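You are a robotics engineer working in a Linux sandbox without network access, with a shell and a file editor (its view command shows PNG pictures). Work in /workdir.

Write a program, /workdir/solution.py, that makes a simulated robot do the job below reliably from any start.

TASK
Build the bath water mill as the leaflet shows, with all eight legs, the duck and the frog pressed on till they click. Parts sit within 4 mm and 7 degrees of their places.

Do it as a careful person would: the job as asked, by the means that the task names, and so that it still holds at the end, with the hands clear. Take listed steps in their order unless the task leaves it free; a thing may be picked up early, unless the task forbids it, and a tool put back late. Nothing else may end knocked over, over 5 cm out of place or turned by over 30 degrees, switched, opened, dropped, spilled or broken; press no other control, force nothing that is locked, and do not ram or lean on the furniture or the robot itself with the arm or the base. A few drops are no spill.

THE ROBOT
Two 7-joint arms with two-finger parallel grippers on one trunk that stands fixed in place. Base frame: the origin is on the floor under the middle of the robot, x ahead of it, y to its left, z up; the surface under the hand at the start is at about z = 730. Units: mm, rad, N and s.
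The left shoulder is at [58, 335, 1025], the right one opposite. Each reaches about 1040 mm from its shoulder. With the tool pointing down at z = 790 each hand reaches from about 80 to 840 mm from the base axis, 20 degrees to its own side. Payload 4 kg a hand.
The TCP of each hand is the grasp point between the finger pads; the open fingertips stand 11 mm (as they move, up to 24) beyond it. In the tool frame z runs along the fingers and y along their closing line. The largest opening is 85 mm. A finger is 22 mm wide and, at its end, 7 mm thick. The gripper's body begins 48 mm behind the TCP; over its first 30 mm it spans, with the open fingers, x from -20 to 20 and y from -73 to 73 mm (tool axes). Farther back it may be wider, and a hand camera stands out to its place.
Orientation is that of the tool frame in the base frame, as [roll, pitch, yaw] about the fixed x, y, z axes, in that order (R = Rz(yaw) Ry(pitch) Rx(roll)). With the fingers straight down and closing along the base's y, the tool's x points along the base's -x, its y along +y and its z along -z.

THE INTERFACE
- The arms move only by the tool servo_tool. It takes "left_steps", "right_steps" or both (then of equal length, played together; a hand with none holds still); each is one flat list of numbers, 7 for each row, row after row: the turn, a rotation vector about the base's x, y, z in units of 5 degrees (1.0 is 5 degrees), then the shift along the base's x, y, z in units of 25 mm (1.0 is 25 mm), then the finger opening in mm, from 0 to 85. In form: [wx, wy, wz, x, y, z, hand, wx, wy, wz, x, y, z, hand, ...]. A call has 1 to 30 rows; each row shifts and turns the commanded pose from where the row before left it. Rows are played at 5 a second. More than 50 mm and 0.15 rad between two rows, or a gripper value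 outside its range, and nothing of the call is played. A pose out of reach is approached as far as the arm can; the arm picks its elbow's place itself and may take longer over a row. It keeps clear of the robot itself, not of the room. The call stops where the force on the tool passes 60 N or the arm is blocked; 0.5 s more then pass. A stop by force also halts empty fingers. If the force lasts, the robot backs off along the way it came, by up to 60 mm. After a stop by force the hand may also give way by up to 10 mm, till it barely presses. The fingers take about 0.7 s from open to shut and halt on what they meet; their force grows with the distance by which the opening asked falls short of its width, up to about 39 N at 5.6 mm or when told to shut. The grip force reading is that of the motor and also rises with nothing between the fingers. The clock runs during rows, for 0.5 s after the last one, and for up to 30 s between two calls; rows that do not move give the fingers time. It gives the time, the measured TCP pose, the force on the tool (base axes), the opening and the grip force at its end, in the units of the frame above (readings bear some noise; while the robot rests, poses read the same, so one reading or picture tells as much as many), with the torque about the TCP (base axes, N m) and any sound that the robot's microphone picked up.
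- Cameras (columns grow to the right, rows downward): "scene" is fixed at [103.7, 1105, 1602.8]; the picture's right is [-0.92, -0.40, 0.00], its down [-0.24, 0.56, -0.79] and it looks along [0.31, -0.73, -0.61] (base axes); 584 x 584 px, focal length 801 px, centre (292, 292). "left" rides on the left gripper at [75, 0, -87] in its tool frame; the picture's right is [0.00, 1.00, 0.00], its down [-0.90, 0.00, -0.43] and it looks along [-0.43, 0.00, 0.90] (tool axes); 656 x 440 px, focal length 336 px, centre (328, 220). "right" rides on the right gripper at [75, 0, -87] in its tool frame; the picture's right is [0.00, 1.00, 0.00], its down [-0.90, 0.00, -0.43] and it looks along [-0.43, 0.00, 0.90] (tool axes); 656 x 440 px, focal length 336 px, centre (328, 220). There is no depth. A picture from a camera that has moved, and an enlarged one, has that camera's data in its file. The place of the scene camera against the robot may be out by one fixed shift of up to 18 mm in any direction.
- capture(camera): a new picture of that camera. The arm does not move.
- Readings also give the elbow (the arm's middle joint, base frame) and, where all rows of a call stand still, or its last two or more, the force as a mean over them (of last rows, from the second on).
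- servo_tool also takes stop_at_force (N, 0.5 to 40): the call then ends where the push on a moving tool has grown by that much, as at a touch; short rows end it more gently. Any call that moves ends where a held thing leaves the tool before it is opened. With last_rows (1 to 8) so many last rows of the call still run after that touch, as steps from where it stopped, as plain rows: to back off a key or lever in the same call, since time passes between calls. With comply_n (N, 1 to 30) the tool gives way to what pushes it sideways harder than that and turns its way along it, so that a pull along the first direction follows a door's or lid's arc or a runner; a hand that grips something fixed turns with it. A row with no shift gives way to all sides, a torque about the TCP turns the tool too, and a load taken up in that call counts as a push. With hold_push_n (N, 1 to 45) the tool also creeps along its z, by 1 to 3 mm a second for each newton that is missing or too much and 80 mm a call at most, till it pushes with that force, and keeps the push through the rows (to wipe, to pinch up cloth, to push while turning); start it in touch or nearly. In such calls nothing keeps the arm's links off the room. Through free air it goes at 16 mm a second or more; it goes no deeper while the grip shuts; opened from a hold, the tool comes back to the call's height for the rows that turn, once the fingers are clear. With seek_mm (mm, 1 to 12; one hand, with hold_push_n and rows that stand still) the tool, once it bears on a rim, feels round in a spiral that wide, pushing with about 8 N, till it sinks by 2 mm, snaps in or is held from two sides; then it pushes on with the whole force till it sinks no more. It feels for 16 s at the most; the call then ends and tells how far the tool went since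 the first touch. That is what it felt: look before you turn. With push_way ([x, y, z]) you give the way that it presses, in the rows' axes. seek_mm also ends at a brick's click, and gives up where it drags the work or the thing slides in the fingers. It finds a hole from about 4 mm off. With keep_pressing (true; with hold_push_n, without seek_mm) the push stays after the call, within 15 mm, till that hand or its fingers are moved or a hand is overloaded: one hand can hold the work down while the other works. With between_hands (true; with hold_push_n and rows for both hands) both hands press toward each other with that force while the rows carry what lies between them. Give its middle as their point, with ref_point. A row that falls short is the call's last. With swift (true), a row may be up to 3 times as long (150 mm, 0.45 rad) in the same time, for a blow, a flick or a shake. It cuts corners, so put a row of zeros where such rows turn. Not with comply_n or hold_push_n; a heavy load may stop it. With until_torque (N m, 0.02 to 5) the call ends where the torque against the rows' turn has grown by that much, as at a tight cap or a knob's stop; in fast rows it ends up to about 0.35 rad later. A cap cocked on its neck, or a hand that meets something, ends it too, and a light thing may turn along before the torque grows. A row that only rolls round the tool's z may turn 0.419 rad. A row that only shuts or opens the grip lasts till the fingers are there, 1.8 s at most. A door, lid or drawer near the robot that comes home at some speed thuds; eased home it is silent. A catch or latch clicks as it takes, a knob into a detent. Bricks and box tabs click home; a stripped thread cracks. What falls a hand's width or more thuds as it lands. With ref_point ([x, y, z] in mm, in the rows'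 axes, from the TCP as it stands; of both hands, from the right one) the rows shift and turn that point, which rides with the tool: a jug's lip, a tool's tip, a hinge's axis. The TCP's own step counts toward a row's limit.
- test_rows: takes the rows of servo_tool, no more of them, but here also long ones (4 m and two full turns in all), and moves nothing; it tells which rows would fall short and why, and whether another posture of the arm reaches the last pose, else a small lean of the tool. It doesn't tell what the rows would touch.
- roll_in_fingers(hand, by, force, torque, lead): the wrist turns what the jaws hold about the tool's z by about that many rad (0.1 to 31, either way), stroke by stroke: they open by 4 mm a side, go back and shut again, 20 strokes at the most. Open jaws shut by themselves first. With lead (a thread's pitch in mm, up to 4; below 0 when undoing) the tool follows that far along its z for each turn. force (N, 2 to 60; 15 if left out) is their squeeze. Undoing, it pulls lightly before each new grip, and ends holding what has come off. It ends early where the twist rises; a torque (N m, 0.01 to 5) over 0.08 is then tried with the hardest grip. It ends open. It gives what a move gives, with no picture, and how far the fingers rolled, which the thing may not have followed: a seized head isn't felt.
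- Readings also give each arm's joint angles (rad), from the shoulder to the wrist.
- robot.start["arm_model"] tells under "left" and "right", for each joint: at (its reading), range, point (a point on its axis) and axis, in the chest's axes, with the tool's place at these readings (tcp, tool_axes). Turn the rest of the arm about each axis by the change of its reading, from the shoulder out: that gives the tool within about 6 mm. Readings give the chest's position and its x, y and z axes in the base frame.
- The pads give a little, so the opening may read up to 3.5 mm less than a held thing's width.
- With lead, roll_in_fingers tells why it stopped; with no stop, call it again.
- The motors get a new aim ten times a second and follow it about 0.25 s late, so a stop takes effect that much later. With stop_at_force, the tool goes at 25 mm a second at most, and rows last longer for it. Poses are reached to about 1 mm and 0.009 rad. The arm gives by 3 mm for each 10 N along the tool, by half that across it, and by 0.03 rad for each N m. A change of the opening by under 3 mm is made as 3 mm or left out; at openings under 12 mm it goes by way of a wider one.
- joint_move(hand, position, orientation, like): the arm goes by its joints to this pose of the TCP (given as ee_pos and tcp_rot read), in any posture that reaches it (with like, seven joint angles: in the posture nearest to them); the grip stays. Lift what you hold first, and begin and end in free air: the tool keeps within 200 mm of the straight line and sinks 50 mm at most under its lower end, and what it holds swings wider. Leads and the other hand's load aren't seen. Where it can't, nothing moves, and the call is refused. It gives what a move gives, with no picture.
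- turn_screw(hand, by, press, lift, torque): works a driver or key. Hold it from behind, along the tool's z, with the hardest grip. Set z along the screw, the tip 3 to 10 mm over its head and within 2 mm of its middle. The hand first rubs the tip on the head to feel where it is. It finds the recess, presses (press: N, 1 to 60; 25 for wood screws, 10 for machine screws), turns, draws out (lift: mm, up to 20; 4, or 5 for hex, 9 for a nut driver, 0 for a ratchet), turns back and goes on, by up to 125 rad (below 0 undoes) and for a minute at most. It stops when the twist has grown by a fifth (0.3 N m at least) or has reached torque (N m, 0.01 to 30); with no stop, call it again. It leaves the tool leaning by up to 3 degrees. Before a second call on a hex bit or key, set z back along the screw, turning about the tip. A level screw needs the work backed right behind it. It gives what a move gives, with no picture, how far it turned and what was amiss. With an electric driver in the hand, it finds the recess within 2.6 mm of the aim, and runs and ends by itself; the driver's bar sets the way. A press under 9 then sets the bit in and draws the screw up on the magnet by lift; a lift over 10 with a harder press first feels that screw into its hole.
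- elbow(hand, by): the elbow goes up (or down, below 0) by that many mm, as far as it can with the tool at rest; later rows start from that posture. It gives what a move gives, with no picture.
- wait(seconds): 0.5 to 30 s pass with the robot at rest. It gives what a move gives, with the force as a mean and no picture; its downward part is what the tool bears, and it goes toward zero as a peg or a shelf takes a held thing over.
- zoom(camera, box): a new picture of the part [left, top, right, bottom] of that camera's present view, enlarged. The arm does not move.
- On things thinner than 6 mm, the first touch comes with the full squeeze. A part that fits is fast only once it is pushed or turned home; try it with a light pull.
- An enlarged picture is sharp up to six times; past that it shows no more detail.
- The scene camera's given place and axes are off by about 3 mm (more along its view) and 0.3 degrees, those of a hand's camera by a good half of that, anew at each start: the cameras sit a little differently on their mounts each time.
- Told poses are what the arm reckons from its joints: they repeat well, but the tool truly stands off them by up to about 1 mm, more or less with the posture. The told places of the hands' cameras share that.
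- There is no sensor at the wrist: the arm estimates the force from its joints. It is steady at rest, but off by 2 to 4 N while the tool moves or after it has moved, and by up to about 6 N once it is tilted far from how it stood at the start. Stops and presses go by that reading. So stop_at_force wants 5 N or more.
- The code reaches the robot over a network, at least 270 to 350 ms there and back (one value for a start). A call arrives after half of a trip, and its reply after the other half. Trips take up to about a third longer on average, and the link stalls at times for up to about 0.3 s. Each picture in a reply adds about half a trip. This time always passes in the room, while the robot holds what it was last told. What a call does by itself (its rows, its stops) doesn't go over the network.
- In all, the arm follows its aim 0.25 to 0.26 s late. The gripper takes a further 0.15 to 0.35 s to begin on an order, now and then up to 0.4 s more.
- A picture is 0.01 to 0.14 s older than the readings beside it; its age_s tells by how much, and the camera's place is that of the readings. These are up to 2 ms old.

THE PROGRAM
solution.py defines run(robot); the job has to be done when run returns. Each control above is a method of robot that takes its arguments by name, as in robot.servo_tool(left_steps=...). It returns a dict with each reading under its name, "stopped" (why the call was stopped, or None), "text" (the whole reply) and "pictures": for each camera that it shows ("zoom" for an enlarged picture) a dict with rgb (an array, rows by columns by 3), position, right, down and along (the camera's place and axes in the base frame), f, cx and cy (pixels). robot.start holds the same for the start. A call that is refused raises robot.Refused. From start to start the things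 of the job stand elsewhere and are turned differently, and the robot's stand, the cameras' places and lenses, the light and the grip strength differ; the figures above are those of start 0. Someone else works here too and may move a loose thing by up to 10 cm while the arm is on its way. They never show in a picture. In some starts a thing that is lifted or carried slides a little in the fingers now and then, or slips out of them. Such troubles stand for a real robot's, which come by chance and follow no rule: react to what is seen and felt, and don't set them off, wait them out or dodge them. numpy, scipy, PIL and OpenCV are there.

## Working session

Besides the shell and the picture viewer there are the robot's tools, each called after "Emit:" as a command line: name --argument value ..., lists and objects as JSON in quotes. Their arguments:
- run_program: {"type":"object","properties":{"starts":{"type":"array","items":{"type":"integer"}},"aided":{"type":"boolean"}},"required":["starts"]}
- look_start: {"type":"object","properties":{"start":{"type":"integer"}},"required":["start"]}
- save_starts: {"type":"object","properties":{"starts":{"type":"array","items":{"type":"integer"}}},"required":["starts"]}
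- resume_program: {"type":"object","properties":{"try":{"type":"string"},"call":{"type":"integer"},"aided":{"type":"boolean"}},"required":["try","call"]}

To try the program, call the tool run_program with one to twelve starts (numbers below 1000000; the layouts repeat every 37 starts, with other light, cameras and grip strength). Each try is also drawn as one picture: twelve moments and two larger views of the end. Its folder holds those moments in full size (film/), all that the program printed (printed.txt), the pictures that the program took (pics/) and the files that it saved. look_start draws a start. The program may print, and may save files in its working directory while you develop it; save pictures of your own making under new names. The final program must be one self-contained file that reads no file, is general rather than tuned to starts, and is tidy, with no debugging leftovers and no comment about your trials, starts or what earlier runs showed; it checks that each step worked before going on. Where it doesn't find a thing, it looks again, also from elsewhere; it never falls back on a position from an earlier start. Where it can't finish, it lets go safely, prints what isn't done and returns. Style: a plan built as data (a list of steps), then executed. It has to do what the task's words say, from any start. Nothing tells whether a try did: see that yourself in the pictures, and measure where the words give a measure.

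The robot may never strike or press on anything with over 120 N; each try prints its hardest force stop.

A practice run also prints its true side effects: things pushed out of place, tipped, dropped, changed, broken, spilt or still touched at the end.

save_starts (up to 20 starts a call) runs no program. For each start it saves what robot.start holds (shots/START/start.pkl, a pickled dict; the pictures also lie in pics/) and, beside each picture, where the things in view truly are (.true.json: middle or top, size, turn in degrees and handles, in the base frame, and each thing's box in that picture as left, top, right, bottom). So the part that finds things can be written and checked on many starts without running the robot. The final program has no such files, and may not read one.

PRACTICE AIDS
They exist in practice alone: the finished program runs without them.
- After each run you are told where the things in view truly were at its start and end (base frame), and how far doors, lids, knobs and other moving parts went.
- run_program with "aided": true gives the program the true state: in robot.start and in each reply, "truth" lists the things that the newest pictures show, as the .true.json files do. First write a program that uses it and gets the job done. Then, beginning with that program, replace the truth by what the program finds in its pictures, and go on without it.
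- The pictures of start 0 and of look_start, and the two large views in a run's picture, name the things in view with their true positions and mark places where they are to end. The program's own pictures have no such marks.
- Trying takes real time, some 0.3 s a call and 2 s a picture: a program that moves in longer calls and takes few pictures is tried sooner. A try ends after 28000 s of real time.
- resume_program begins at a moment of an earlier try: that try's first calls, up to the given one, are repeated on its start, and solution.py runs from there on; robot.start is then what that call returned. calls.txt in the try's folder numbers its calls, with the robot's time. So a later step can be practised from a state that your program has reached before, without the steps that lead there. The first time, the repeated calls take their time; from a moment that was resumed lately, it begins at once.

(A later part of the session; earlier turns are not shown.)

```bash
cd /workdir; ls; ls src dev runs shots | head -100; wc src/* dev/*.py
```

```text
dev
ortho.py
pics
runs
sheet.py
shots
solution.py
src
start0
stats.py
tmp
dev:
col.py
e1.py
e2.py
e3.py
m1.py
m2.py
m3.py
m4.py
m5.py
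shapefit.py
util.py
xlib.py

runs:
002_start1
004_start5
005_start0
006_start23
007_start0
008_start0

shots:
0
1
10
11
12
13
14
15
16
17
18
19
2
20
21
22
23
24
25
26
3
4
5
6
7
8
9

src:
10_geom.py
20_shapes.py
30_vision.py
40_chain.py
   78   240  2045 src/10_geom.py
   40   175  1333 src/20_shapes.py
  200  1372 10060 src/30_vision.py
   61   403  3251 src/40_chain.py
   20    61  1129 dev/col.py
   11    32   573 dev/e1.py
   42   128  2462 dev/e2.py
   58   168  4366 dev/e3.py
   14    49  1509 dev/m1.py
   31    94  3541 dev/m2.py
   19    32  1109 dev/m3.py
   11    24   590 dev/m4.py
   37   119  2225 dev/m5.py
   59   253  3969 dev/shapefit.py
   21    67  1315 dev/util.py
   43   148  2462 dev/xlib.py
  745  3365 41939 total
```

```bash
cd /workdir; cat src/10_geom.py src/20_shapes.py src/30_vision.py src/40_chain.py
```

```text
import itertools

import cv2
import numpy as np
from scipy import ndimage
from scipy.spatial.transform import Rotation

# ---------------------------------------------------------------- geometry

EX, EY, EZ = np.eye(3)
TABLE = 730.0


def unit(v):
    v = np.asarray(v, float)
    return v / np.maximum(np.linalg.norm(v, axis=-1, keepdims=True), 1e-12)


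def turn(axis, degrees):
    """Rotation matrices about an axis; degrees may be an array."""
    return Rotation.from_rotvec(np.radians(np.multiply.outer(degrees, unit(axis)))).as_matrix()


def log_rot(rot):
    return Rotation.from_matrix(rot).as_rotvec()


def exp_rot(vec):
    return Rotation.from_rotvec(vec).as_matrix()


def angle(a, b):
    """Angle between two directions in degrees."""
    return np.degrees(np.arccos(np.clip(np.sum(unit(a) * unit(b), -1), -1, 1)))


def align(a, b):
    """The least rotation that takes direction a to direction b."""
    return exp_rot(unit(np.cross(a, b) + 1e-12 * np.roll(a, 1)) * np.radians(angle(a, b)))


def pose(at=(0, 0, 0), rot=np.eye(3)):
    """Homogeneous transforms from positions and rotations (either may be a stack)."""
    at, rot = np.asarray(at, float), np.asarray(rot, float)
    out = np.zeros(np.broadcast_shapes(at.shape[:-1], rot.shape[:-2]) + (4, 4))
    out[..., :3, :3], out[..., :3, 3], out[..., 3, 3] = rot, at, 1
    return out


def inverse(t):
    rot = np.swapaxes(t[..., :3, :3], -1, -2)
    return pose(-(rot @ t[..., :3, 3:])[..., 0], rot)


def apply(t, points):
    return np.asarray(points, float) @ np.swapaxes(t[..., :3, :3], -1, -2) + t[..., None, :3, 3]


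def point(t, p):
    return t[..., :3, :3] @ np.asarray(p, float) + t[..., :3, 3]


def shifted(t, by):
    return pose(t[..., :3, 3] + by, t[..., :3, :3])


def turned(t, rot, about):
    return pose(rot @ (t[:3, 3] - about) + about, rot @ t[:3, :3])


def heading(v):
    return np.degrees(np.arctan2(v[..., 1], v[..., 0]))


def grid(*axes):
    return np.stack(np.meshgrid(*axes, indexing='ij'), -1).reshape(-1, len(axes)).astype(float)


# ---------------------------------------------------------------- shapes of the parts

OTHER, RED, PINK, ORANGE, YELLOW, GREEN, TEAL, BLUE, WHITE, DARK, TAN = range(11)


def lathe(profile, at=(0, 0, 0), stretch=(1, 1, 1), sides=32):
    """Corners of a convex solid of revolution about z, from (radius, height) pairs."""
    a = np.arange(sides) * 2 * np.pi / sides
    rings = [np.stack([r * np.cos(a), r * np.sin(a), np.full(sides, z)], 1) for r, z in profile]
    return np.concatenate(rings) * stretch + at


def rod(r, z0, z1, x=0, y=0):
    return lathe([(r, z0), (r, z1)], (x, y, 0))


def ball(radii, at):
    a = np.radians(np.arange(-81, 82, 18))
    return lathe(zip(np.cos(a), np.sin(a)), at, radii, 16)


def block(x, y, z):
    return grid(x, y, z)


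def stud(z, x=0, y=0):
    return lathe([(5, 0), (5, 10.7), (3.3, 13)], (x, y, z))


class Shape:
    """Convex solids as (colour, corners); a solid of colour -c hides outlines of colour c but has none."""

    def __init__(self, solids, holes=()):
        self.solids, self.holes = list(solids), list(holes)
        self.corners = np.concatenate([c for _, c in self.solids])
        self.colour = self.solids[0][0]
        self.middle = (self.corners.min(0) + self.corners.max(0)) / 2
        self.reach = np.linalg.norm(self.corners - self.middle, axis=1).max()


# ---------------------------------------------------------------- pictures

WOOD = np.array([134.0, 101.0, 70.0])
HUES = {  # colour: hue from, hue to, least saturation
    TAN: (31.5, 42, 0.36), RED: (-7, 12, 0.36), PINK: (-50, -7, 0.2), ORANGE: (13, 31, 0.67),
    YELLOW: (41.5, 62, 0.52), GREEN: (72, 145, 0.25), TEAL: (168, 203, 0.25), BLUE: (207, 250, 0.28)}
PAINTS = (RED, PINK, ORANGE, YELLOW, GREEN, TEAL, BLUE)


def wood_gain(pictures):
    """Channel gains that give the table top its usual colour."""
    rgb = np.concatenate([p['rgb'][::4, ::4].reshape(-1, 3) for p in pictures])
    hsv = cv2.cvtColor(rgb[None], cv2.COLOR_RGB2HSV_FULL)[0]
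    wood = rgb[(hsv[:, 0] < 35) & (hsv[:, 1] > 50) & (hsv[:, 1] < 170) & (hsv[:, 2] > 40)]
    return WOOD / np.median(wood, 0) if len(wood) > 200 else np.ones(3)


class View:
    """One picture with its camera, and a colour class for each pixel."""

    def __init__(self, picture, gain, shift=np.zeros(3), dark=0.33):
        self.axes = np.array([picture[k] for k in ('right', 'down', 'along')], float)
        self.eye = np.asarray(picture['position'], float) + shift @ self.axes
        self.f, self.centre = picture['f'], np.array([picture['cx'], picture['cy']]) - 0.5
        self.rgb = cv2.GaussianBlur(picture['rgb'].astype('f4') * gain.astype('f4'), (0, 0), 0.7)
        self.size = np.array(self.rgb.shape[1::-1])
        h, s, v = cv2.split(cv2.cvtColor(self.rgb / 255, cv2.COLOR_RGB2HSV))
        h = (h + 90) % 360 - 90
        label = np.zeros(h.shape, 'u1')
        for colour, (low, high, least) in HUES.items():
            label[(h >= low) & (h < high) & (s > least) & (v > 0.06)] = colour
        label[(s < 0.24) & (v > 0.5)] = WHITE
        label[((s < 0.3) & (v < dark) & ~np.isin(label, PAINTS)) | (v < 0.06)] = DARK
        self.label = np.pad(label, 1, constant_values=DARK)

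    def local(self, points):
        return (points - self.eye) @ self.axes.T

    def pixels(self, local):
        return local[..., :2] * (self.f / np.maximum(local[..., 2:], 1e-3)) + self.centre

    def project(self, points):
        return self.pixels(self.local(points))

    def classes(self, uv):
        """Colour classes at pixels; outside the picture counts as hidden (DARK)."""
        i = np.clip(uv + 1.5, 0, self.size + 1).astype(int)
        return self.label[i[..., 1], i[..., 0]]

    def rays(self, uv):
        return np.concatenate([(uv - self.centre) / self.f, np.ones(uv.shape[:-1] + (1,))], -1) @ self.axes


def before_camera(local, near=15.0):
    """Cuts a convex solid at the camera's near plane."""
    front = local[:, 2] > near
    if front.all() or not front.any():
        return local[front]
    a, b = local[front][:, None], local[~front][None]
    cut = a + (b - a) * (a[..., 2:] - near) / (a[..., 2:] - b[..., 2:])
    return np.concatenate([local[front], cut.reshape(-1, 3)])


def hull_of(view, local):
    """A convex solid's outline: corners (camera frame), outward normals and offsets of its sides."""
    uv = view.pixels(local)
    order = cv2.convexHull(uv.astype('f4'), returnPoints=False)[:, 0]
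    side = uv[np.roll(order, -1)] - uv[order]
    normal = unit(side[:, ::-1] * (1, -1))
    return local[order], normal, np.sum(normal * uv[order], 1)


def along_hull(corners, normal, spacing):
    side = np.roll(corners, -1, 0) - corners
    length = np.linalg.norm(side, axis=1) + 1e-9
    ends = np.cumsum(length)
    at = np.arange(spacing / 2, ends[-1], spacing)
    i = np.searchsorted(ends, at)
    return corners[i] + side[i] * (1 - (ends[i] - at) / length[i])[:, None], normal[i]


def outline(shape, where, view):
    """Points on a shape's outline in a view: camera-frame points, pixels, normals, colours."""
    to_camera = inverse(pose(view.eye, view.axes.T)) @ where
    spacing = np.clip(shape.reach / 22, 1.2, 3.0)
    hulls = []
    for colour, corners in shape.solids:
        local = before_camera(apply(to_camera, corners))
        if len(local) > 2:
            hulls.append((colour, *hull_of(view, local)))
    found = [(*along_hull(h[1], h[2], spacing), h[0]) for h in hulls if h[0] > 0]
    if not found:
        return np.zeros((0, 3)), np.zeros((0, 2)), np.zeros((0, 2)), np.zeros(0, int)
    local, normal = np.concatenate([f[0] for f in found]), np.concatenate([f[1] for f in found])
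    colours = np.concatenate([np.full(len(f[0]), f[2]) for f in found])
    beyond = view.pixels(local) + 2.0 * normal
    keep = np.all((beyond > 5) & (beyond < view.size - 6), 1)
    for colour, _, normals, offsets in hulls:
        test = np.flatnonzero(keep & (colours == abs(colour)))
        keep[test] = (beyond[test] @ normals.T - offsets).max(1, initial=-1) > 0
    local, normal, colours = local[keep], normal[keep], colours[keep]
    for top, bottom in shape.holes:
        top, bottom = apply(to_camera, top), apply(to_camera, bottom)
        if min(top[:, 2].min(), bottom[:, 2].min()) > 15:
            rim, out = along_hull(*hull_of(view, top)[:2], spacing / 2)
            _, normals, offsets = hull_of(view, bottom)
            uv = view.pixels(rim)
            clear = ((uv - 2 * out) @ normals.T - offsets).max(1) < -2
            clear &= np.all((uv > 5) & (uv < view.size - 6), 1)
            local, normal = np.concatenate([local, rim[clear]]), np.concatenate([normal, -out[clear]])
            colours = np.concatenate([colours, np.full(clear.sum(), shape.colour)])
    return local, view.pixels(local), normal, colours


def find_edges(view, uv, normal, colours, reach):
    """How many pixels outward the colour's edge lies from each point (NaN: none within reach)."""
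    t = np.arange(-reach - 3, reach + 4)
    seen = view.classes(uv[:, None] + t[:, None] * normal[:, None])
    inside = np.cumsum(seen == colours[:, None], 1)
    inside = np.pad(inside, ((0, 0), (1, 0)))
    step = (2 * inside[:, 3:-3] - inside[:, :-6] - inside[:, 6:]) / 3
    at = t[2:-3] + 0.5
    best = np.argmax(np.where(step > 0.6, step - 0.6 * np.abs(at) / reach, -9), 1)
    rows = np.arange(len(uv))
    valid = (step[rows, best] > 0.6) & ((seen[rows, best + 5] != DARK) | (colours == WHITE))
    fine = at[best][:, None] + np.arange(-3, 3.1, 0.5)
    spots = (uv[:, None] + fine[..., None] * normal[:, None]).astype('f4')
    rgb = cv2.remap(view.rgb, spots[..., 0], spots[..., 1], cv2.INTER_LINEAR, borderMode=cv2.BORDER_REPLICATE)
    way = unit(rgb[:, :2].mean(1) - rgb[:, -2:].mean(1))
    slope = np.maximum(np.sum((rgb[:, :-2] - rgb[:, 2:]) * way[:, None], -1), 0)
    slope = np.maximum(slope - 0.35 * slope.max(1, keepdims=True), 0) + 1e-6
    return np.where(valid, np.sum(slope * fine[:, 1:-1], 1) / slope.sum(1), np.nan)


def edge_terms(shape, where, view, reach_mm):
    """The outline's misses in mm, their derivatives by a turn and a shift of the shape, and pixel sizes."""
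    local, uv, normal, colours = outline(shape, where, view)
    if len(uv) == 0:
        return np.zeros(0), np.zeros((0, 6)), np.zeros(0)
    scale = local[:, 2] / view.f
    miss = find_edges(view, uv, normal, colours, int(np.clip(reach_mm / np.median(scale), 2.5, 70))) * scale
    ok = ~np.isnan(miss)
    local, normal = local[ok], normal[ok]
    way = np.c_[normal, -np.sum(normal * local[:, :2], 1) / local[:, 2]] @ view.axes
    arm = local @ view.axes + view.eye - point(where, shape.middle)
    return miss[ok], np.c_[np.cross(arm, way), way], scale[ok]


COARSE, FINE = (9, 6, 4, 2.5, 1.5, 1, 0.8), (2.5, 1.5, 1, 0.8)
FREE = (30, 30, 30, 30, 30, 30)
FLAT = (0.15, 0.15, 20, 30, 30, 0.6)


def fit(shape, start, views, spread=FREE, reaches=COARSE, prior=None, slack=0.5):
    """Moves a shape until its outline lies on its colours' edges.

    spread: how far (degrees about, mm along the base axes) it is expected to be from the prior pose.
    slack: how far (mm) each of several views may be out against the others.
    """
    where, prior = start, start if prior is None else prior
    stiff = 1 / (np.array(spread) * np.repeat([np.pi / 180, 1], 3)) ** 2
    for reach in reaches:
        terms = [t for t in (edge_terms(shape, where, v, reach) for v in views) if len(t[0]) > 3]
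        off = np.r_[log_rot(prior[:3, :3] @ where[:3, :3].T),
                    point(prior, shape.middle) - point(where, shape.middle)]
        move, drifts = np.zeros(6), np.zeros((len(terms), 3))
        for band in (1.0, 0.5, 0.3):
            lhs, rhs, parts = np.diag(stiff), stiff * off, []
            for (miss, slope, scale), drift in zip(terms, drifts):
                rest = miss - slope @ move - slope[:, 3:] @ drift
                noise = 0.5 * scale + 0.06
                weight = 1 / (1 + (rest / np.maximum(band * band * reach, noise)) ** 2) ** 2
                weight /= 4 * noise ** 2 + (0.4 * max(reach - 1.5, 0)) ** 2
                h, g = slope.T @ (slope * weight[:, None]), slope.T @ (weight * miss)
                give = np.linalg.inv(h[3:, 3:] + np.eye(3) / (slack if len(terms) > 1 else 1e-3) ** 2)
                lhs, rhs = lhs + h - h[:, 3:] @ give @ h[3:], rhs + g - h[:, 3:] @ give @ g[3:]
                parts.append((give, h, g))
            move = np.linalg.solve(lhs, rhs)
            drifts = [give @ (g[3:] - h[3:] @ move) for give, h, g in parts]
        where = shifted(turned(where, exp_rot(move[:3]), point(where, shape.middle)), move[3:])
    return where


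def agreement(shape, where, views, within=0.7):
    """Shares of the outline in view that lie on an edge of its colour, and that lie on bare ground."""
    hits = bare = total = 0
    for view in views:
        local, uv, normal, colours = outline(shape, where, view)
        if len(uv) == 0:
            continue
        near = np.maximum(within * view.f / local[:, 2], 1.2)
        miss = find_edges(view, uv, normal, colours, int(np.median(near)) + 2)
        under = view.classes(uv - normal * (near[:, None] + 1))
        hit = np.abs(miss) < near
        hits += hit.sum()
        bare += np.sum(~hit & (under != colours) & np.isin(under, (OTHER, TAN)))
        total += len(uv)
    return hits / max(total, 12), bare / max(total, 12)


# ---------------------------------------------------------------- arm kinematics

SWIVELS = np.radians(np.arange(-105, 106, 15))


def zyz(rot):
    """Euler angles about z, y, z with the middle one positive."""
    return np.stack([np.arctan2(rot[..., 1, 2], rot[..., 0, 2]), np.arccos(np.clip(rot[..., 2, 2], -1, 1)),
                     np.arctan2(rot[..., 2, 1], -rot[..., 2, 0])], -1)


class Chain:
    """One arm as a ball-jointed shoulder, an elbow and a ball-jointed wrist."""

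    def __init__(self, model, chest):
        self.at, self.limits = np.array(model['at']), np.array(model['range'])
        self.points, self.axes = apply(chest, model['point']), unit(model['axis']) @ chest[:3, :3].T
        self.tool = chest @ pose(model['tcp'], np.array(model['tool_axes']).T)
        links = self.links(np.zeros(7))
        self.signs = np.array([np.sign((links[i, :3, :3] @ self.axes[i])[2 - i % 2]) for i in range(7)])
        self.tool_at_zero = (links[6] @ self.tool)[:3, :3]
        self.shoulder = self.points[1]
        self.upper = np.linalg.norm(self.points[3] - self.points[1])
        self.fore = np.linalg.norm(self.points[5] - self.points[3])
        self.hand = np.linalg.norm(self.tool[:3, 3] - self.points[5])

    def links(self, q):
        """How each link has moved from the start, for joint angles q."""
        out, total = [], np.eye(4)
        for i in range(7):
            rot = exp_rot(np.multiply.outer(q[..., i] - self.at[i], self.axes[i]))
            total = total @ pose(self.points[i] - rot @ self.points[i], rot)
            out.append(total)
        return np.stack(out, -3)

    def forward(self, q):
        """Tool pose, elbow and wrist for joint angles q."""
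        links = self.links(q)
        return (links[..., 6, :, :] @ self.tool, point(links[..., 3, :, :], self.points[3]),
                point(links[..., 5, :, :], self.points[5]))

    def postures(self, tools):
        """For n tool poses, all postures: joint angles (n, k, 7), room to the limits (rad), elbows."""
        wrist = tools[:, :3, 3] - self.hand * tools[:, :3, 2] - self.shoulder
        span = np.linalg.norm(wrist, axis=1)[:, None, None]
        line = unit(wrist)[:, None]
        up = unit(EZ - line * line[..., 2:])
        out = up * np.cos(SWIVELS)[:, None] + np.cross(line, up) * np.sin(SWIVELS)[:, None]
        lean = np.clip((self.upper ** 2 + span ** 2 - self.fore ** 2) / (2 * self.upper * span), -1, 1)
        upper = line * lean + out * np.sqrt(1 - lean ** 2)
        fore, hinge = unit(wrist[:, None] - self.upper * upper), np.cross(out, line)
        frames = [np.stack([np.cross(hinge, z), hinge, z], -1) for z in (upper, fore)]
        rest = np.swapaxes(frames[1], -1, -2) @ (tools[:, None, :3, :3] @ self.tool_at_zero.T)
        q = np.concatenate([zyz(frames[0]), np.radians(angle(upper, fore))[..., None], zyz(rest)], -1)
        q = np.concatenate([q, q * (1, 1, 1, 1, 1, -1, 1) + (0, 0, 0, 0, np.pi, 0, np.pi)], 1)
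        q = (q * self.signs + np.pi) % (2 * np.pi) - np.pi
        room = np.minimum(q - self.limits[:, 0], self.limits[:, 1] - q)
        room[..., 3] = np.minimum(room[..., 3], q[..., 3] - 0.3)
        return q, room.min(-1), np.tile(self.shoulder + self.upper * upper, (1, 2, 1))
```

```bash
cd /workdir; cat dev/e3.py dev/xlib.py dev/util.py dev/shapefit.py; cat sheet.py
```

```text
import contextlib,pickle,time
PADS_=None
def pads():
    a=np.radians(np.arange(0,91,22.5)); prof=[(0.3+s*(6.1+4.8*np.cos(b)),5.9+4.8*np.sin(b)) for s in(-1,1) for b in a]+[(-10.6,-26),(11.2,-26)]
    S=[]
    for s in(-1,1):
        S.append((DARK,np.array([(x,s*y,z) for x,z in prof for y in(42.5,49)])))
        S.append((-DARK,block((-10,10),(s*46.5,s*57.5),(-45,6))))
        S.append((-DARK,block((-20,20),(s*38.5,s*57.5),(-45,-24))))
    return Shape(S)
AX=np.array([[0,1,0],[-0.9026,0,-0.4304],[-0.4304,0,0.9026]])
def calib(p):
    p=dict(p); p.update(position=np.array([75,0,-87.3]),right=AX[0],down=AX[1],along=AX[2])
    T=fit(pads(),pose(),[View(p,wood_gain([p]),dark=.58)],spread=(.01,.01,.01,3,3,3),reaches=(5,3,2,1,.8,.8))
    return -AX@T[:3,3]
LEG=Shape([(RED,rod(10.5,0,49.5)),(RED,lathe([(5,48),(5,58.9),(3.2,61)]))])
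BASE=Shape([(TEAL,np.concatenate([ball((5.6,)*3,(x*114.4,y*69.4,z)) for x in(-1,1) for y in(-1,1) for z in (8,11.2)]))])
def run(robot):
  with open('log.txt','w') as f, contextlib.redirect_stdout(f):
    x=X(robot); h='left'; st=robot.start
    ch=Chain(st['arm_model'][h],pose(st['chest position'],np.array(st['chest axes']).T))
    sh=calib(st['pictures'][h]); g=wood_gain([st['pictures'][h]]); print(sh)
    def T(): p,R=x.pose(h); return pose(p,R)
    def view():
        p=x.call('capture',camera=h)['pictures'][h]; t=T()
        p2=dict(p); p2.update(position=point(t,(75,0,-87.3)),right=t[:3,:3]@AX[0],down=t[:3,:3]@AX[1],along=t[:3,:3]@AX[2]); x.v2=View(p2,g,sh)
        if 0: print('   cam in tool',(t[:3,:3].T@(p['position']-t[:3,3])).round(2),np.degrees(log_rot(np.array([p['right'],p['down'],p['along']]).T@AX@t[:3,:3].T)).round(2))
        return View(p,g,sh)
    def jm(t,k=None):
        q,room,el=ch.postures(t[None]); q0=np.array(x.last[h+'_joint angles'])
        if k is None: k=np.argmax(np.minimum(room[0],.4)-.03*np.abs(q[0]-q0).sum(1))
        r=x.call('joint_move',hand=h,position=t[:3,3].tolist(),orientation=Rot.from_matrix(t[:3,:3]).as_euler('xyz').tolist(),like=q[0,k].tolist())
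        print('  jm',k,room[0,k].round(2),q[0,k].round(2),np.round(r[h+'_joint angles'],2),(T()[:3,3]-t[:3,3]).round(1),np.degrees(log_rot(T()[:3,:3]@t[:3,:3].T)).round(2),'fk',(ch.forward(np.array(r[h+'_joint angles']))[0][:3,3]-T()[:3,3]).round(1))
    x.move('right',[400,-450,1050])
    B=pose([593,100,730],turn(EZ,-157))
    for yaw,tilt,k in((0,0,None),(90,10,None),(180,25,None),(-90,0,None),(-45,-20,5),(-45,-20,9)):
        R=Rz(yaw)@Ry(tilt)@DOWN
        try: jm(pose(np.array([593,100,745])-R@(CAM+ALONG*260),R),k)
        except robot.Refused as e: print(e); continue
        b=fit(BASE,B,[view()],spread=(.1,.1,20,30,30,30)); print('   base',b[:3,3].round(1),heading(b[:3,0]).round(2),'by tcp',fit(BASE,B,[x.v2],spread=(.1,.1,20,30,30,30))[:3,3].round(1))
        x.move(h,T()[:3,3]+[0,0,-30])
        b=fit(BASE,B,[view()],spread=(.1,.1,20,30,30,30)); print('   base',b[:3,3].round(1),heading(b[:3,0]).round(2),'by tcp',fit(BASE,B,[x.v2],spread=(.1,.1,20,30,30,30))[:3,3].round(1))
    for i in range(4):
        r=x.call('servo_tool',left_steps=[0,0,0,.02,0,0,85]); print(r['left_ee_pos'],r['left_tcp_rot'],fit(BASE,B,[view()],spread=(.1,.1,20,30,30,30))[:3,3].round(2),fit(BASE,B,[x.v2],spread=(.1,.1,20,30,30,30))[:3,3].round(2))
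    jm(pose([485,342,870],DOWN))
    L=fit(LEG,pose([485,342,738]),[view()],spread=(1,1,1,30,30,30)); print('leg',L[:3,3])
    x.move(h,[*L[:2,3],738+47],DOWN,g=40); x.move(h,g=0); x.move(h,T()[:3,3]+[0,0,80])
    v=view(); G=inverse(T())@fit(LEG,pose([*T()[:2,3],T()[2,3]-47]),[v],spread=(3,3,3,30,30,30)); print('in hand',G[:3,3].round(2),G[:3,2].round(3))
    S=point(B,(95,-16,16)); jm(pose(S+[0,0,47+60],DOWN)); x.move(h,S+[0,0,47+22],DOWN)
    for i in range(2):
        v=view(); b=fit(BASE,B,[v],spread=(.1,.1,20,30,30,.7)); l=fit(LEG,T()@G,[v],spread=(3,3,3,30,30,30)); S=point(b,(95,-16,16))
        print('base',b[:3,3].round(1),'stud',S.round(1),'leg',l[:3,3].round(1),l[:3,2].round(3),'in hand',(inverse(T())@l)[:3,3].round(2))
        x.move(h,T()[:3,3]+S+[0,0,15]-l[:3,3],DOWN)
    print('STEP')
    for i in range(20):
        r=x.call('servo_tool',left_steps=[0,0,0,0,0,-2/25,0]); print(r['left_ee_pos'],r['left_ft_force'],r['left_wrist_torque'])
        if r['left_ft_force'][2]>35: break
    view(); x.move(h,g=45); x.move(h,T()[:3,3]+[0,0,50]); view()
import numpy as np, json, time, pickle
from scipy.spatial.transform import Rotation as Rot
def rotv(v): return Rot.from_rotvec(v).as_matrix()
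def logr(R): return Rot.from_matrix(R).as_rotvec()
DOWN=np.diag([-1.,1,-1])
def Rz(a): return rotv([0,0,np.radians(a)])
def Ry(a): return rotv([0,np.radians(a),0])
def Rx(a): return rotv([np.radians(a),0,0])
CAM=np.array([75,0,-87.]); ALONG=np.array([-0.4304,0,0.9026])
class X:
    def __init__(s,robot):
        s.r=robot; s.last=robot.start; s.g={'left':85,'right':85}; s.pics=[]
    def pose(s,h):
        return np.array(s.last[h+'_ee_pos']),Rot.from_euler('xyz',s.last[h+'_tcp_rot']).as_matrix()
    def call(s,name,**k):
        t=time.time(); r=getattr(s.r,name)(**k)
        if 'left_ee_pos' in r: s.last=r
        extra=[l for l in r['text'].split('\n') if not l.startswith(('left_','right_','chest','time'))]
        print(f'  [{name} t={r.get("time")} stopped={r["stopped"]} real={time.time()-t:.1f}]',extra)
        return r
    def move(s,h,p=None,R=None,g=None,step=40,turn=.13,still=0,**k):
        p0,R0=s.pose(h); p=p0 if p is None else np.asarray(p,float); R=R0 if R is None else R
        if g is not None: s.g[h]=g
        w=logr(R@R0.T); d=p-p0
        n=max(1,int(np.ceil(max(np.linalg.norm(d)/step,np.linalg.norm(w)/turn))))
        rows=[[*(w/n/np.radians(5)),*(d/n/25),s.g[h]]]*n+[[0]*6+[s.g[h]]]*still
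        for i in range(0,len(rows),30):
            r=s.call('servo_tool',**{h+'_steps':[float(v) for row in rows[i:i+30] for v in row]},**k)
            if r['stopped']: break
        p1,R1=s.pose(h)
        print('  move',h,np.round(p1,1),'err',np.round(p1-p,1),np.round(np.degrees(logr(R1@R.T)),2),'F',r[h+'_ft_force'],'T',r[h+'_wrist_torque'],'w',r[h+'_grip_width'],r[h+'_grasp_force'],'q',r[h+'_joint angles'])
        return r
    def look(s,h,target,dist,R):
        s.move(h,np.asarray(target)-R@(CAM+ALONG*dist),R)
    def snap(s,h,target=None,half=None):
        r=s.call('capture',camera=h); p=r['pictures'][h]
        if target is not None:
            q=np.asarray(target)-p['position']; d=q@p['along']
            u=p['cx']+p['f']*(q@p['right'])/d; v=p['cy']+p['f']*(q@p['down'])/d; hh=p['f']*half/d
            W,H=p['rgb'].shape[1::-1]
            r=s.call('zoom',camera=h,box=[float(max(0,u-hh*W/H)),float(max(0,v-hh)),float(min(W,u+hh*W/H)),float(min(H,v+hh))])
        print('   truth:',[t['name'] for t in r.get('truth',[])][-3:],len(r.get('truth',[])))
        return r
import json,numpy as np,cv2,glob,pickle
from PIL import Image,ImageDraw
def load(f):
    f=f[:-4] if f.endswith('.png') else f
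    p={k:(np.array(v) if isinstance(v,list) else v) for k,v in json.load(open(f+'.json')).items()}
    p['rgb']=np.array(Image.open(f+'.png').convert('RGB')); p['file']=f; return p
def proj(p,P):
    q=np.asarray(P)-p['position']; d=q@p['along']
    return np.stack([p['cx']+p['f']*(q@p['right'])/d,p['cy']+p['f']*(q@p['down'])/d],-1)
def plane(p,O,U,V,ur,vr,s=3,grid=10,gamma=1,lab=20):
    a,b=np.meshgrid(np.arange(ur[0],ur[1],1/s),np.arange(vr[1],vr[0],-1/s))
    uv=proj(p,np.array(O)+a[...,None]*np.array(U)+b[...,None]*np.array(V))-.5
    im=cv2.remap(p['rgb'],uv[...,0].astype('f4'),uv[...,1].astype('f4'),cv2.INTER_CUBIC)
    im=Image.fromarray((255*(im/255.)**gamma).astype('u1')); d=ImageDraw.Draw(im,'RGBA')
    for u in range(int(np.ceil(ur[0]/grid))*grid,ur[1],grid):
        d.line([((u-ur[0])*s,0),((u-ur[0])*s,im.height)],fill=(255,0,0,110 if u%lab==0 else 40))
        if u%lab==0: d.text(((u-ur[0])*s+2,12),str(u),fill=(0,0,255))
    for v in range(int(np.ceil(vr[0]/grid))*grid,vr[1],grid):
        d.line([(0,(vr[1]-v)*s),(im.width,(vr[1]-v)*s)],fill=(255,0,0,110 if v%lab==0 else 40))
        if v%lab==0: d.text((2,(vr[1]-v)*s),str(v),fill=(0,0,255))
    return im
import sys; sys.path.insert(0,'/workdir/dev')
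from util import *
for f in ('10_geom','20_shapes','30_vision'): exec(open(f'/workdir/src/{f}.py').read())
from scipy.optimize import least_squares
PAL=np.array([(90,60,40),(255,0,0),(255,130,220),(255,130,0),(255,255,0),(0,220,0),(0,200,200),(0,0,255),(255,255,255),(0,0,0),(190,160,110)],'u1')
def views(run,nums,hand):
    d=f'/workdir/runs/{run}/pics/'; g=wood_gain([load(d+'000_'+hand)])
    return [View(load(glob.glob(d+f'{n:03d}_*.png')[0]),g) for n in nums]
def draw(v,items,lab=False):
    im=(PAL[v.label[1:-1,1:-1]] if lab else np.clip(v.rgb,0,255).astype('u1')).copy()
    for sh,T in items:
        l,uv,n,c=outline(sh,T,v)
        for u in uv: cv2.circle(im,(int(u[0]*16),int(u[1]*16)),14,(255,0,255),-1,cv2.LINE_AA,4)
    return im
def tile(ims,cols,out,w=None):
    if w: ims=[cv2.resize(i,(w,int(i.shape[0]*w/i.shape[1])),interpolation=cv2.INTER_AREA) for i in ims]
    H=max(i.shape[0] for i in ims);W=max(i.shape[1] for i in ims); S=np.zeros((H*((len(ims)+cols-1)//cols),W*cols,3),'u1')
    for k,i in enumerate(ims): S[k//cols*H:k//cols*H+i.shape[0],k%cols*W:k%cols*W+i.shape[1]]=i
    Image.fromarray(S).save(out)
def shapefit(make,par,obs,fixed=(),rounds=(3,2,1,.7,.7),slack=.5):
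    """obs: list of (T, views). returns par, poses"""
    names=[k for k in par if k not in fixed]; par=dict(par); par0=dict(par)
    Ts=[fit(make(**par),T,vs,slack=1.5) for T,vs in obs]; D=[np.zeros((len(vs)+2,3)) for T,vs in obs]
    for reach in rounds:
        sh=make(**par); E=[]
        for k,(T0,vs) in enumerate(obs):
            for j,v in enumerate(vs):
                T=shifted(Ts[k],D[k][j]); l,uv,n,c=outline(sh,T,v)
                if len(uv)<4: continue
                sc=l[:,2]/v.f; m=find_edges(v,uv,n,c,int(max(3,reach/np.median(sc)))); ok=~np.isnan(m)
                tc=inverse(pose(v.eye,v.axes.T))@T
                sd=np.array([np.abs((uv@h[1].T-h[2]).max(1)) for h in [hull_of(v,apply(tc,x)) for x in [x for cc,x in sh.solids]+[t for t,b in sh.holes]]])
                E.append((k,j,(uv+m[:,None]*n)[ok],sc[ok],sd.argmin(0)[ok]))
        def unpack(x):
            p=dict(par); p.update({n:par[n]+x[i] for i,n in enumerate(names)}); i=len(names); T2=[];D2=[]
            for k in range(len(obs)):
                T2.append(shifted(turned(Ts[k],exp_rot(x[i:i+3]/30),point(Ts[k],sh.middle)),x[i+3:i+6])); i+=6
                n=len(obs[k][1]); D2.append(D[k][:n]+x[i:i+3*n].reshape(n,3)); i+=3*n
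            return p,T2,D2
        def res(x):
            p,T2,D2=unpack(x); s=make(**p); out=[]; sol=[x for cc,x in s.solids]+[t for t,b in s.holes]
            for k,j,e,sc,who in E:
                v=obs[k][1][j]; tc=inverse(pose(v.eye,v.axes.T))@shifted(T2[k],D2[k][j]); r=np.zeros(len(e))
                for w in set(who):
                    h=hull_of(v,apply(tc,sol[w])); r[who==w]=(e[who==w]@h[1].T-h[2]).max(1)
                r=r*sc/(.5*sc+.06); out.append(np.sign(r)*np.sqrt(np.log1p(r*r))*.5)
            return np.concatenate(out+[d.ravel()/slack for d in D2]+[np.array([p[n]-par0[n] for n in names])/3,x*.02])
        n=len(names)+sum(6+3*len(vs) for T,vs in obs); x=np.zeros(n)
        for it in range(3):
            r0=res(x); J=np.array([(res(x+np.eye(n)[i]*.01)-r0)/.01 for i in range(n)]).T
            for lam in (.1,3,30,300):
                dx=-np.linalg.solve(J.T@J+lam*np.eye(n),J.T@r0)
                if (res(x+dx)**2).sum()<(r0**2).sum(): x=x+dx; break
        par,Ts,D=unpack(x)
    sd=np.sqrt(np.diag(np.linalg.inv(J.T@J)))
    print({n:f'{par[n]:.2f}±{sd[i]:.2f}' for i,n in enumerate(names)},'rms',np.sqrt(np.mean(r0**2)).round(2))
    for T,d in zip(Ts,D): print('  at',T[:3,3].round(1),'mid',point(T,sh.middle).round(1),'rpy',Rotation.from_matrix(T[:3,:3]).as_euler('xyz',degrees=True).round(1),'drift',np.abs(d).max(0).round(1))
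    sh=make(**par)
    return par,[draw(v,[(sh,shifted(Ts[k],D[k][j]))]) for k,(T,vs) in enumerate(obs) for j,v in enumerate(vs)]
import sys
from PIL import Image, ImageDraw
def sheet(files,out,cols=3,size=None):
    ims=[Image.open(f).convert('RGB') for f in files]
    if size: ims=[i.resize((size,int(i.height*size/i.width)),Image.LANCZOS) for i in ims]
    w=max(i.width for i in ims);h=max(i.height for i in ims)
    rows=(len(ims)+cols-1)//cols
    S=Image.new('RGB',(w*cols,h*rows))
    d=ImageDraw.Draw(S)
    for k,i in enumerate(ims):
        S.paste(i,((k%cols)*w,(k//cols)*h)); d.text(((k%cols)*w+3,(k//cols)*h+3),'/'.join(files[k].split('/')[-3:]),fill=(255,0,255))
    S.save(out)
if __name__=='__main__':
    sheet(sys.argv[4:],sys.argv[1],int(sys.argv[2]),int(sys.argv[3]) or None)
```

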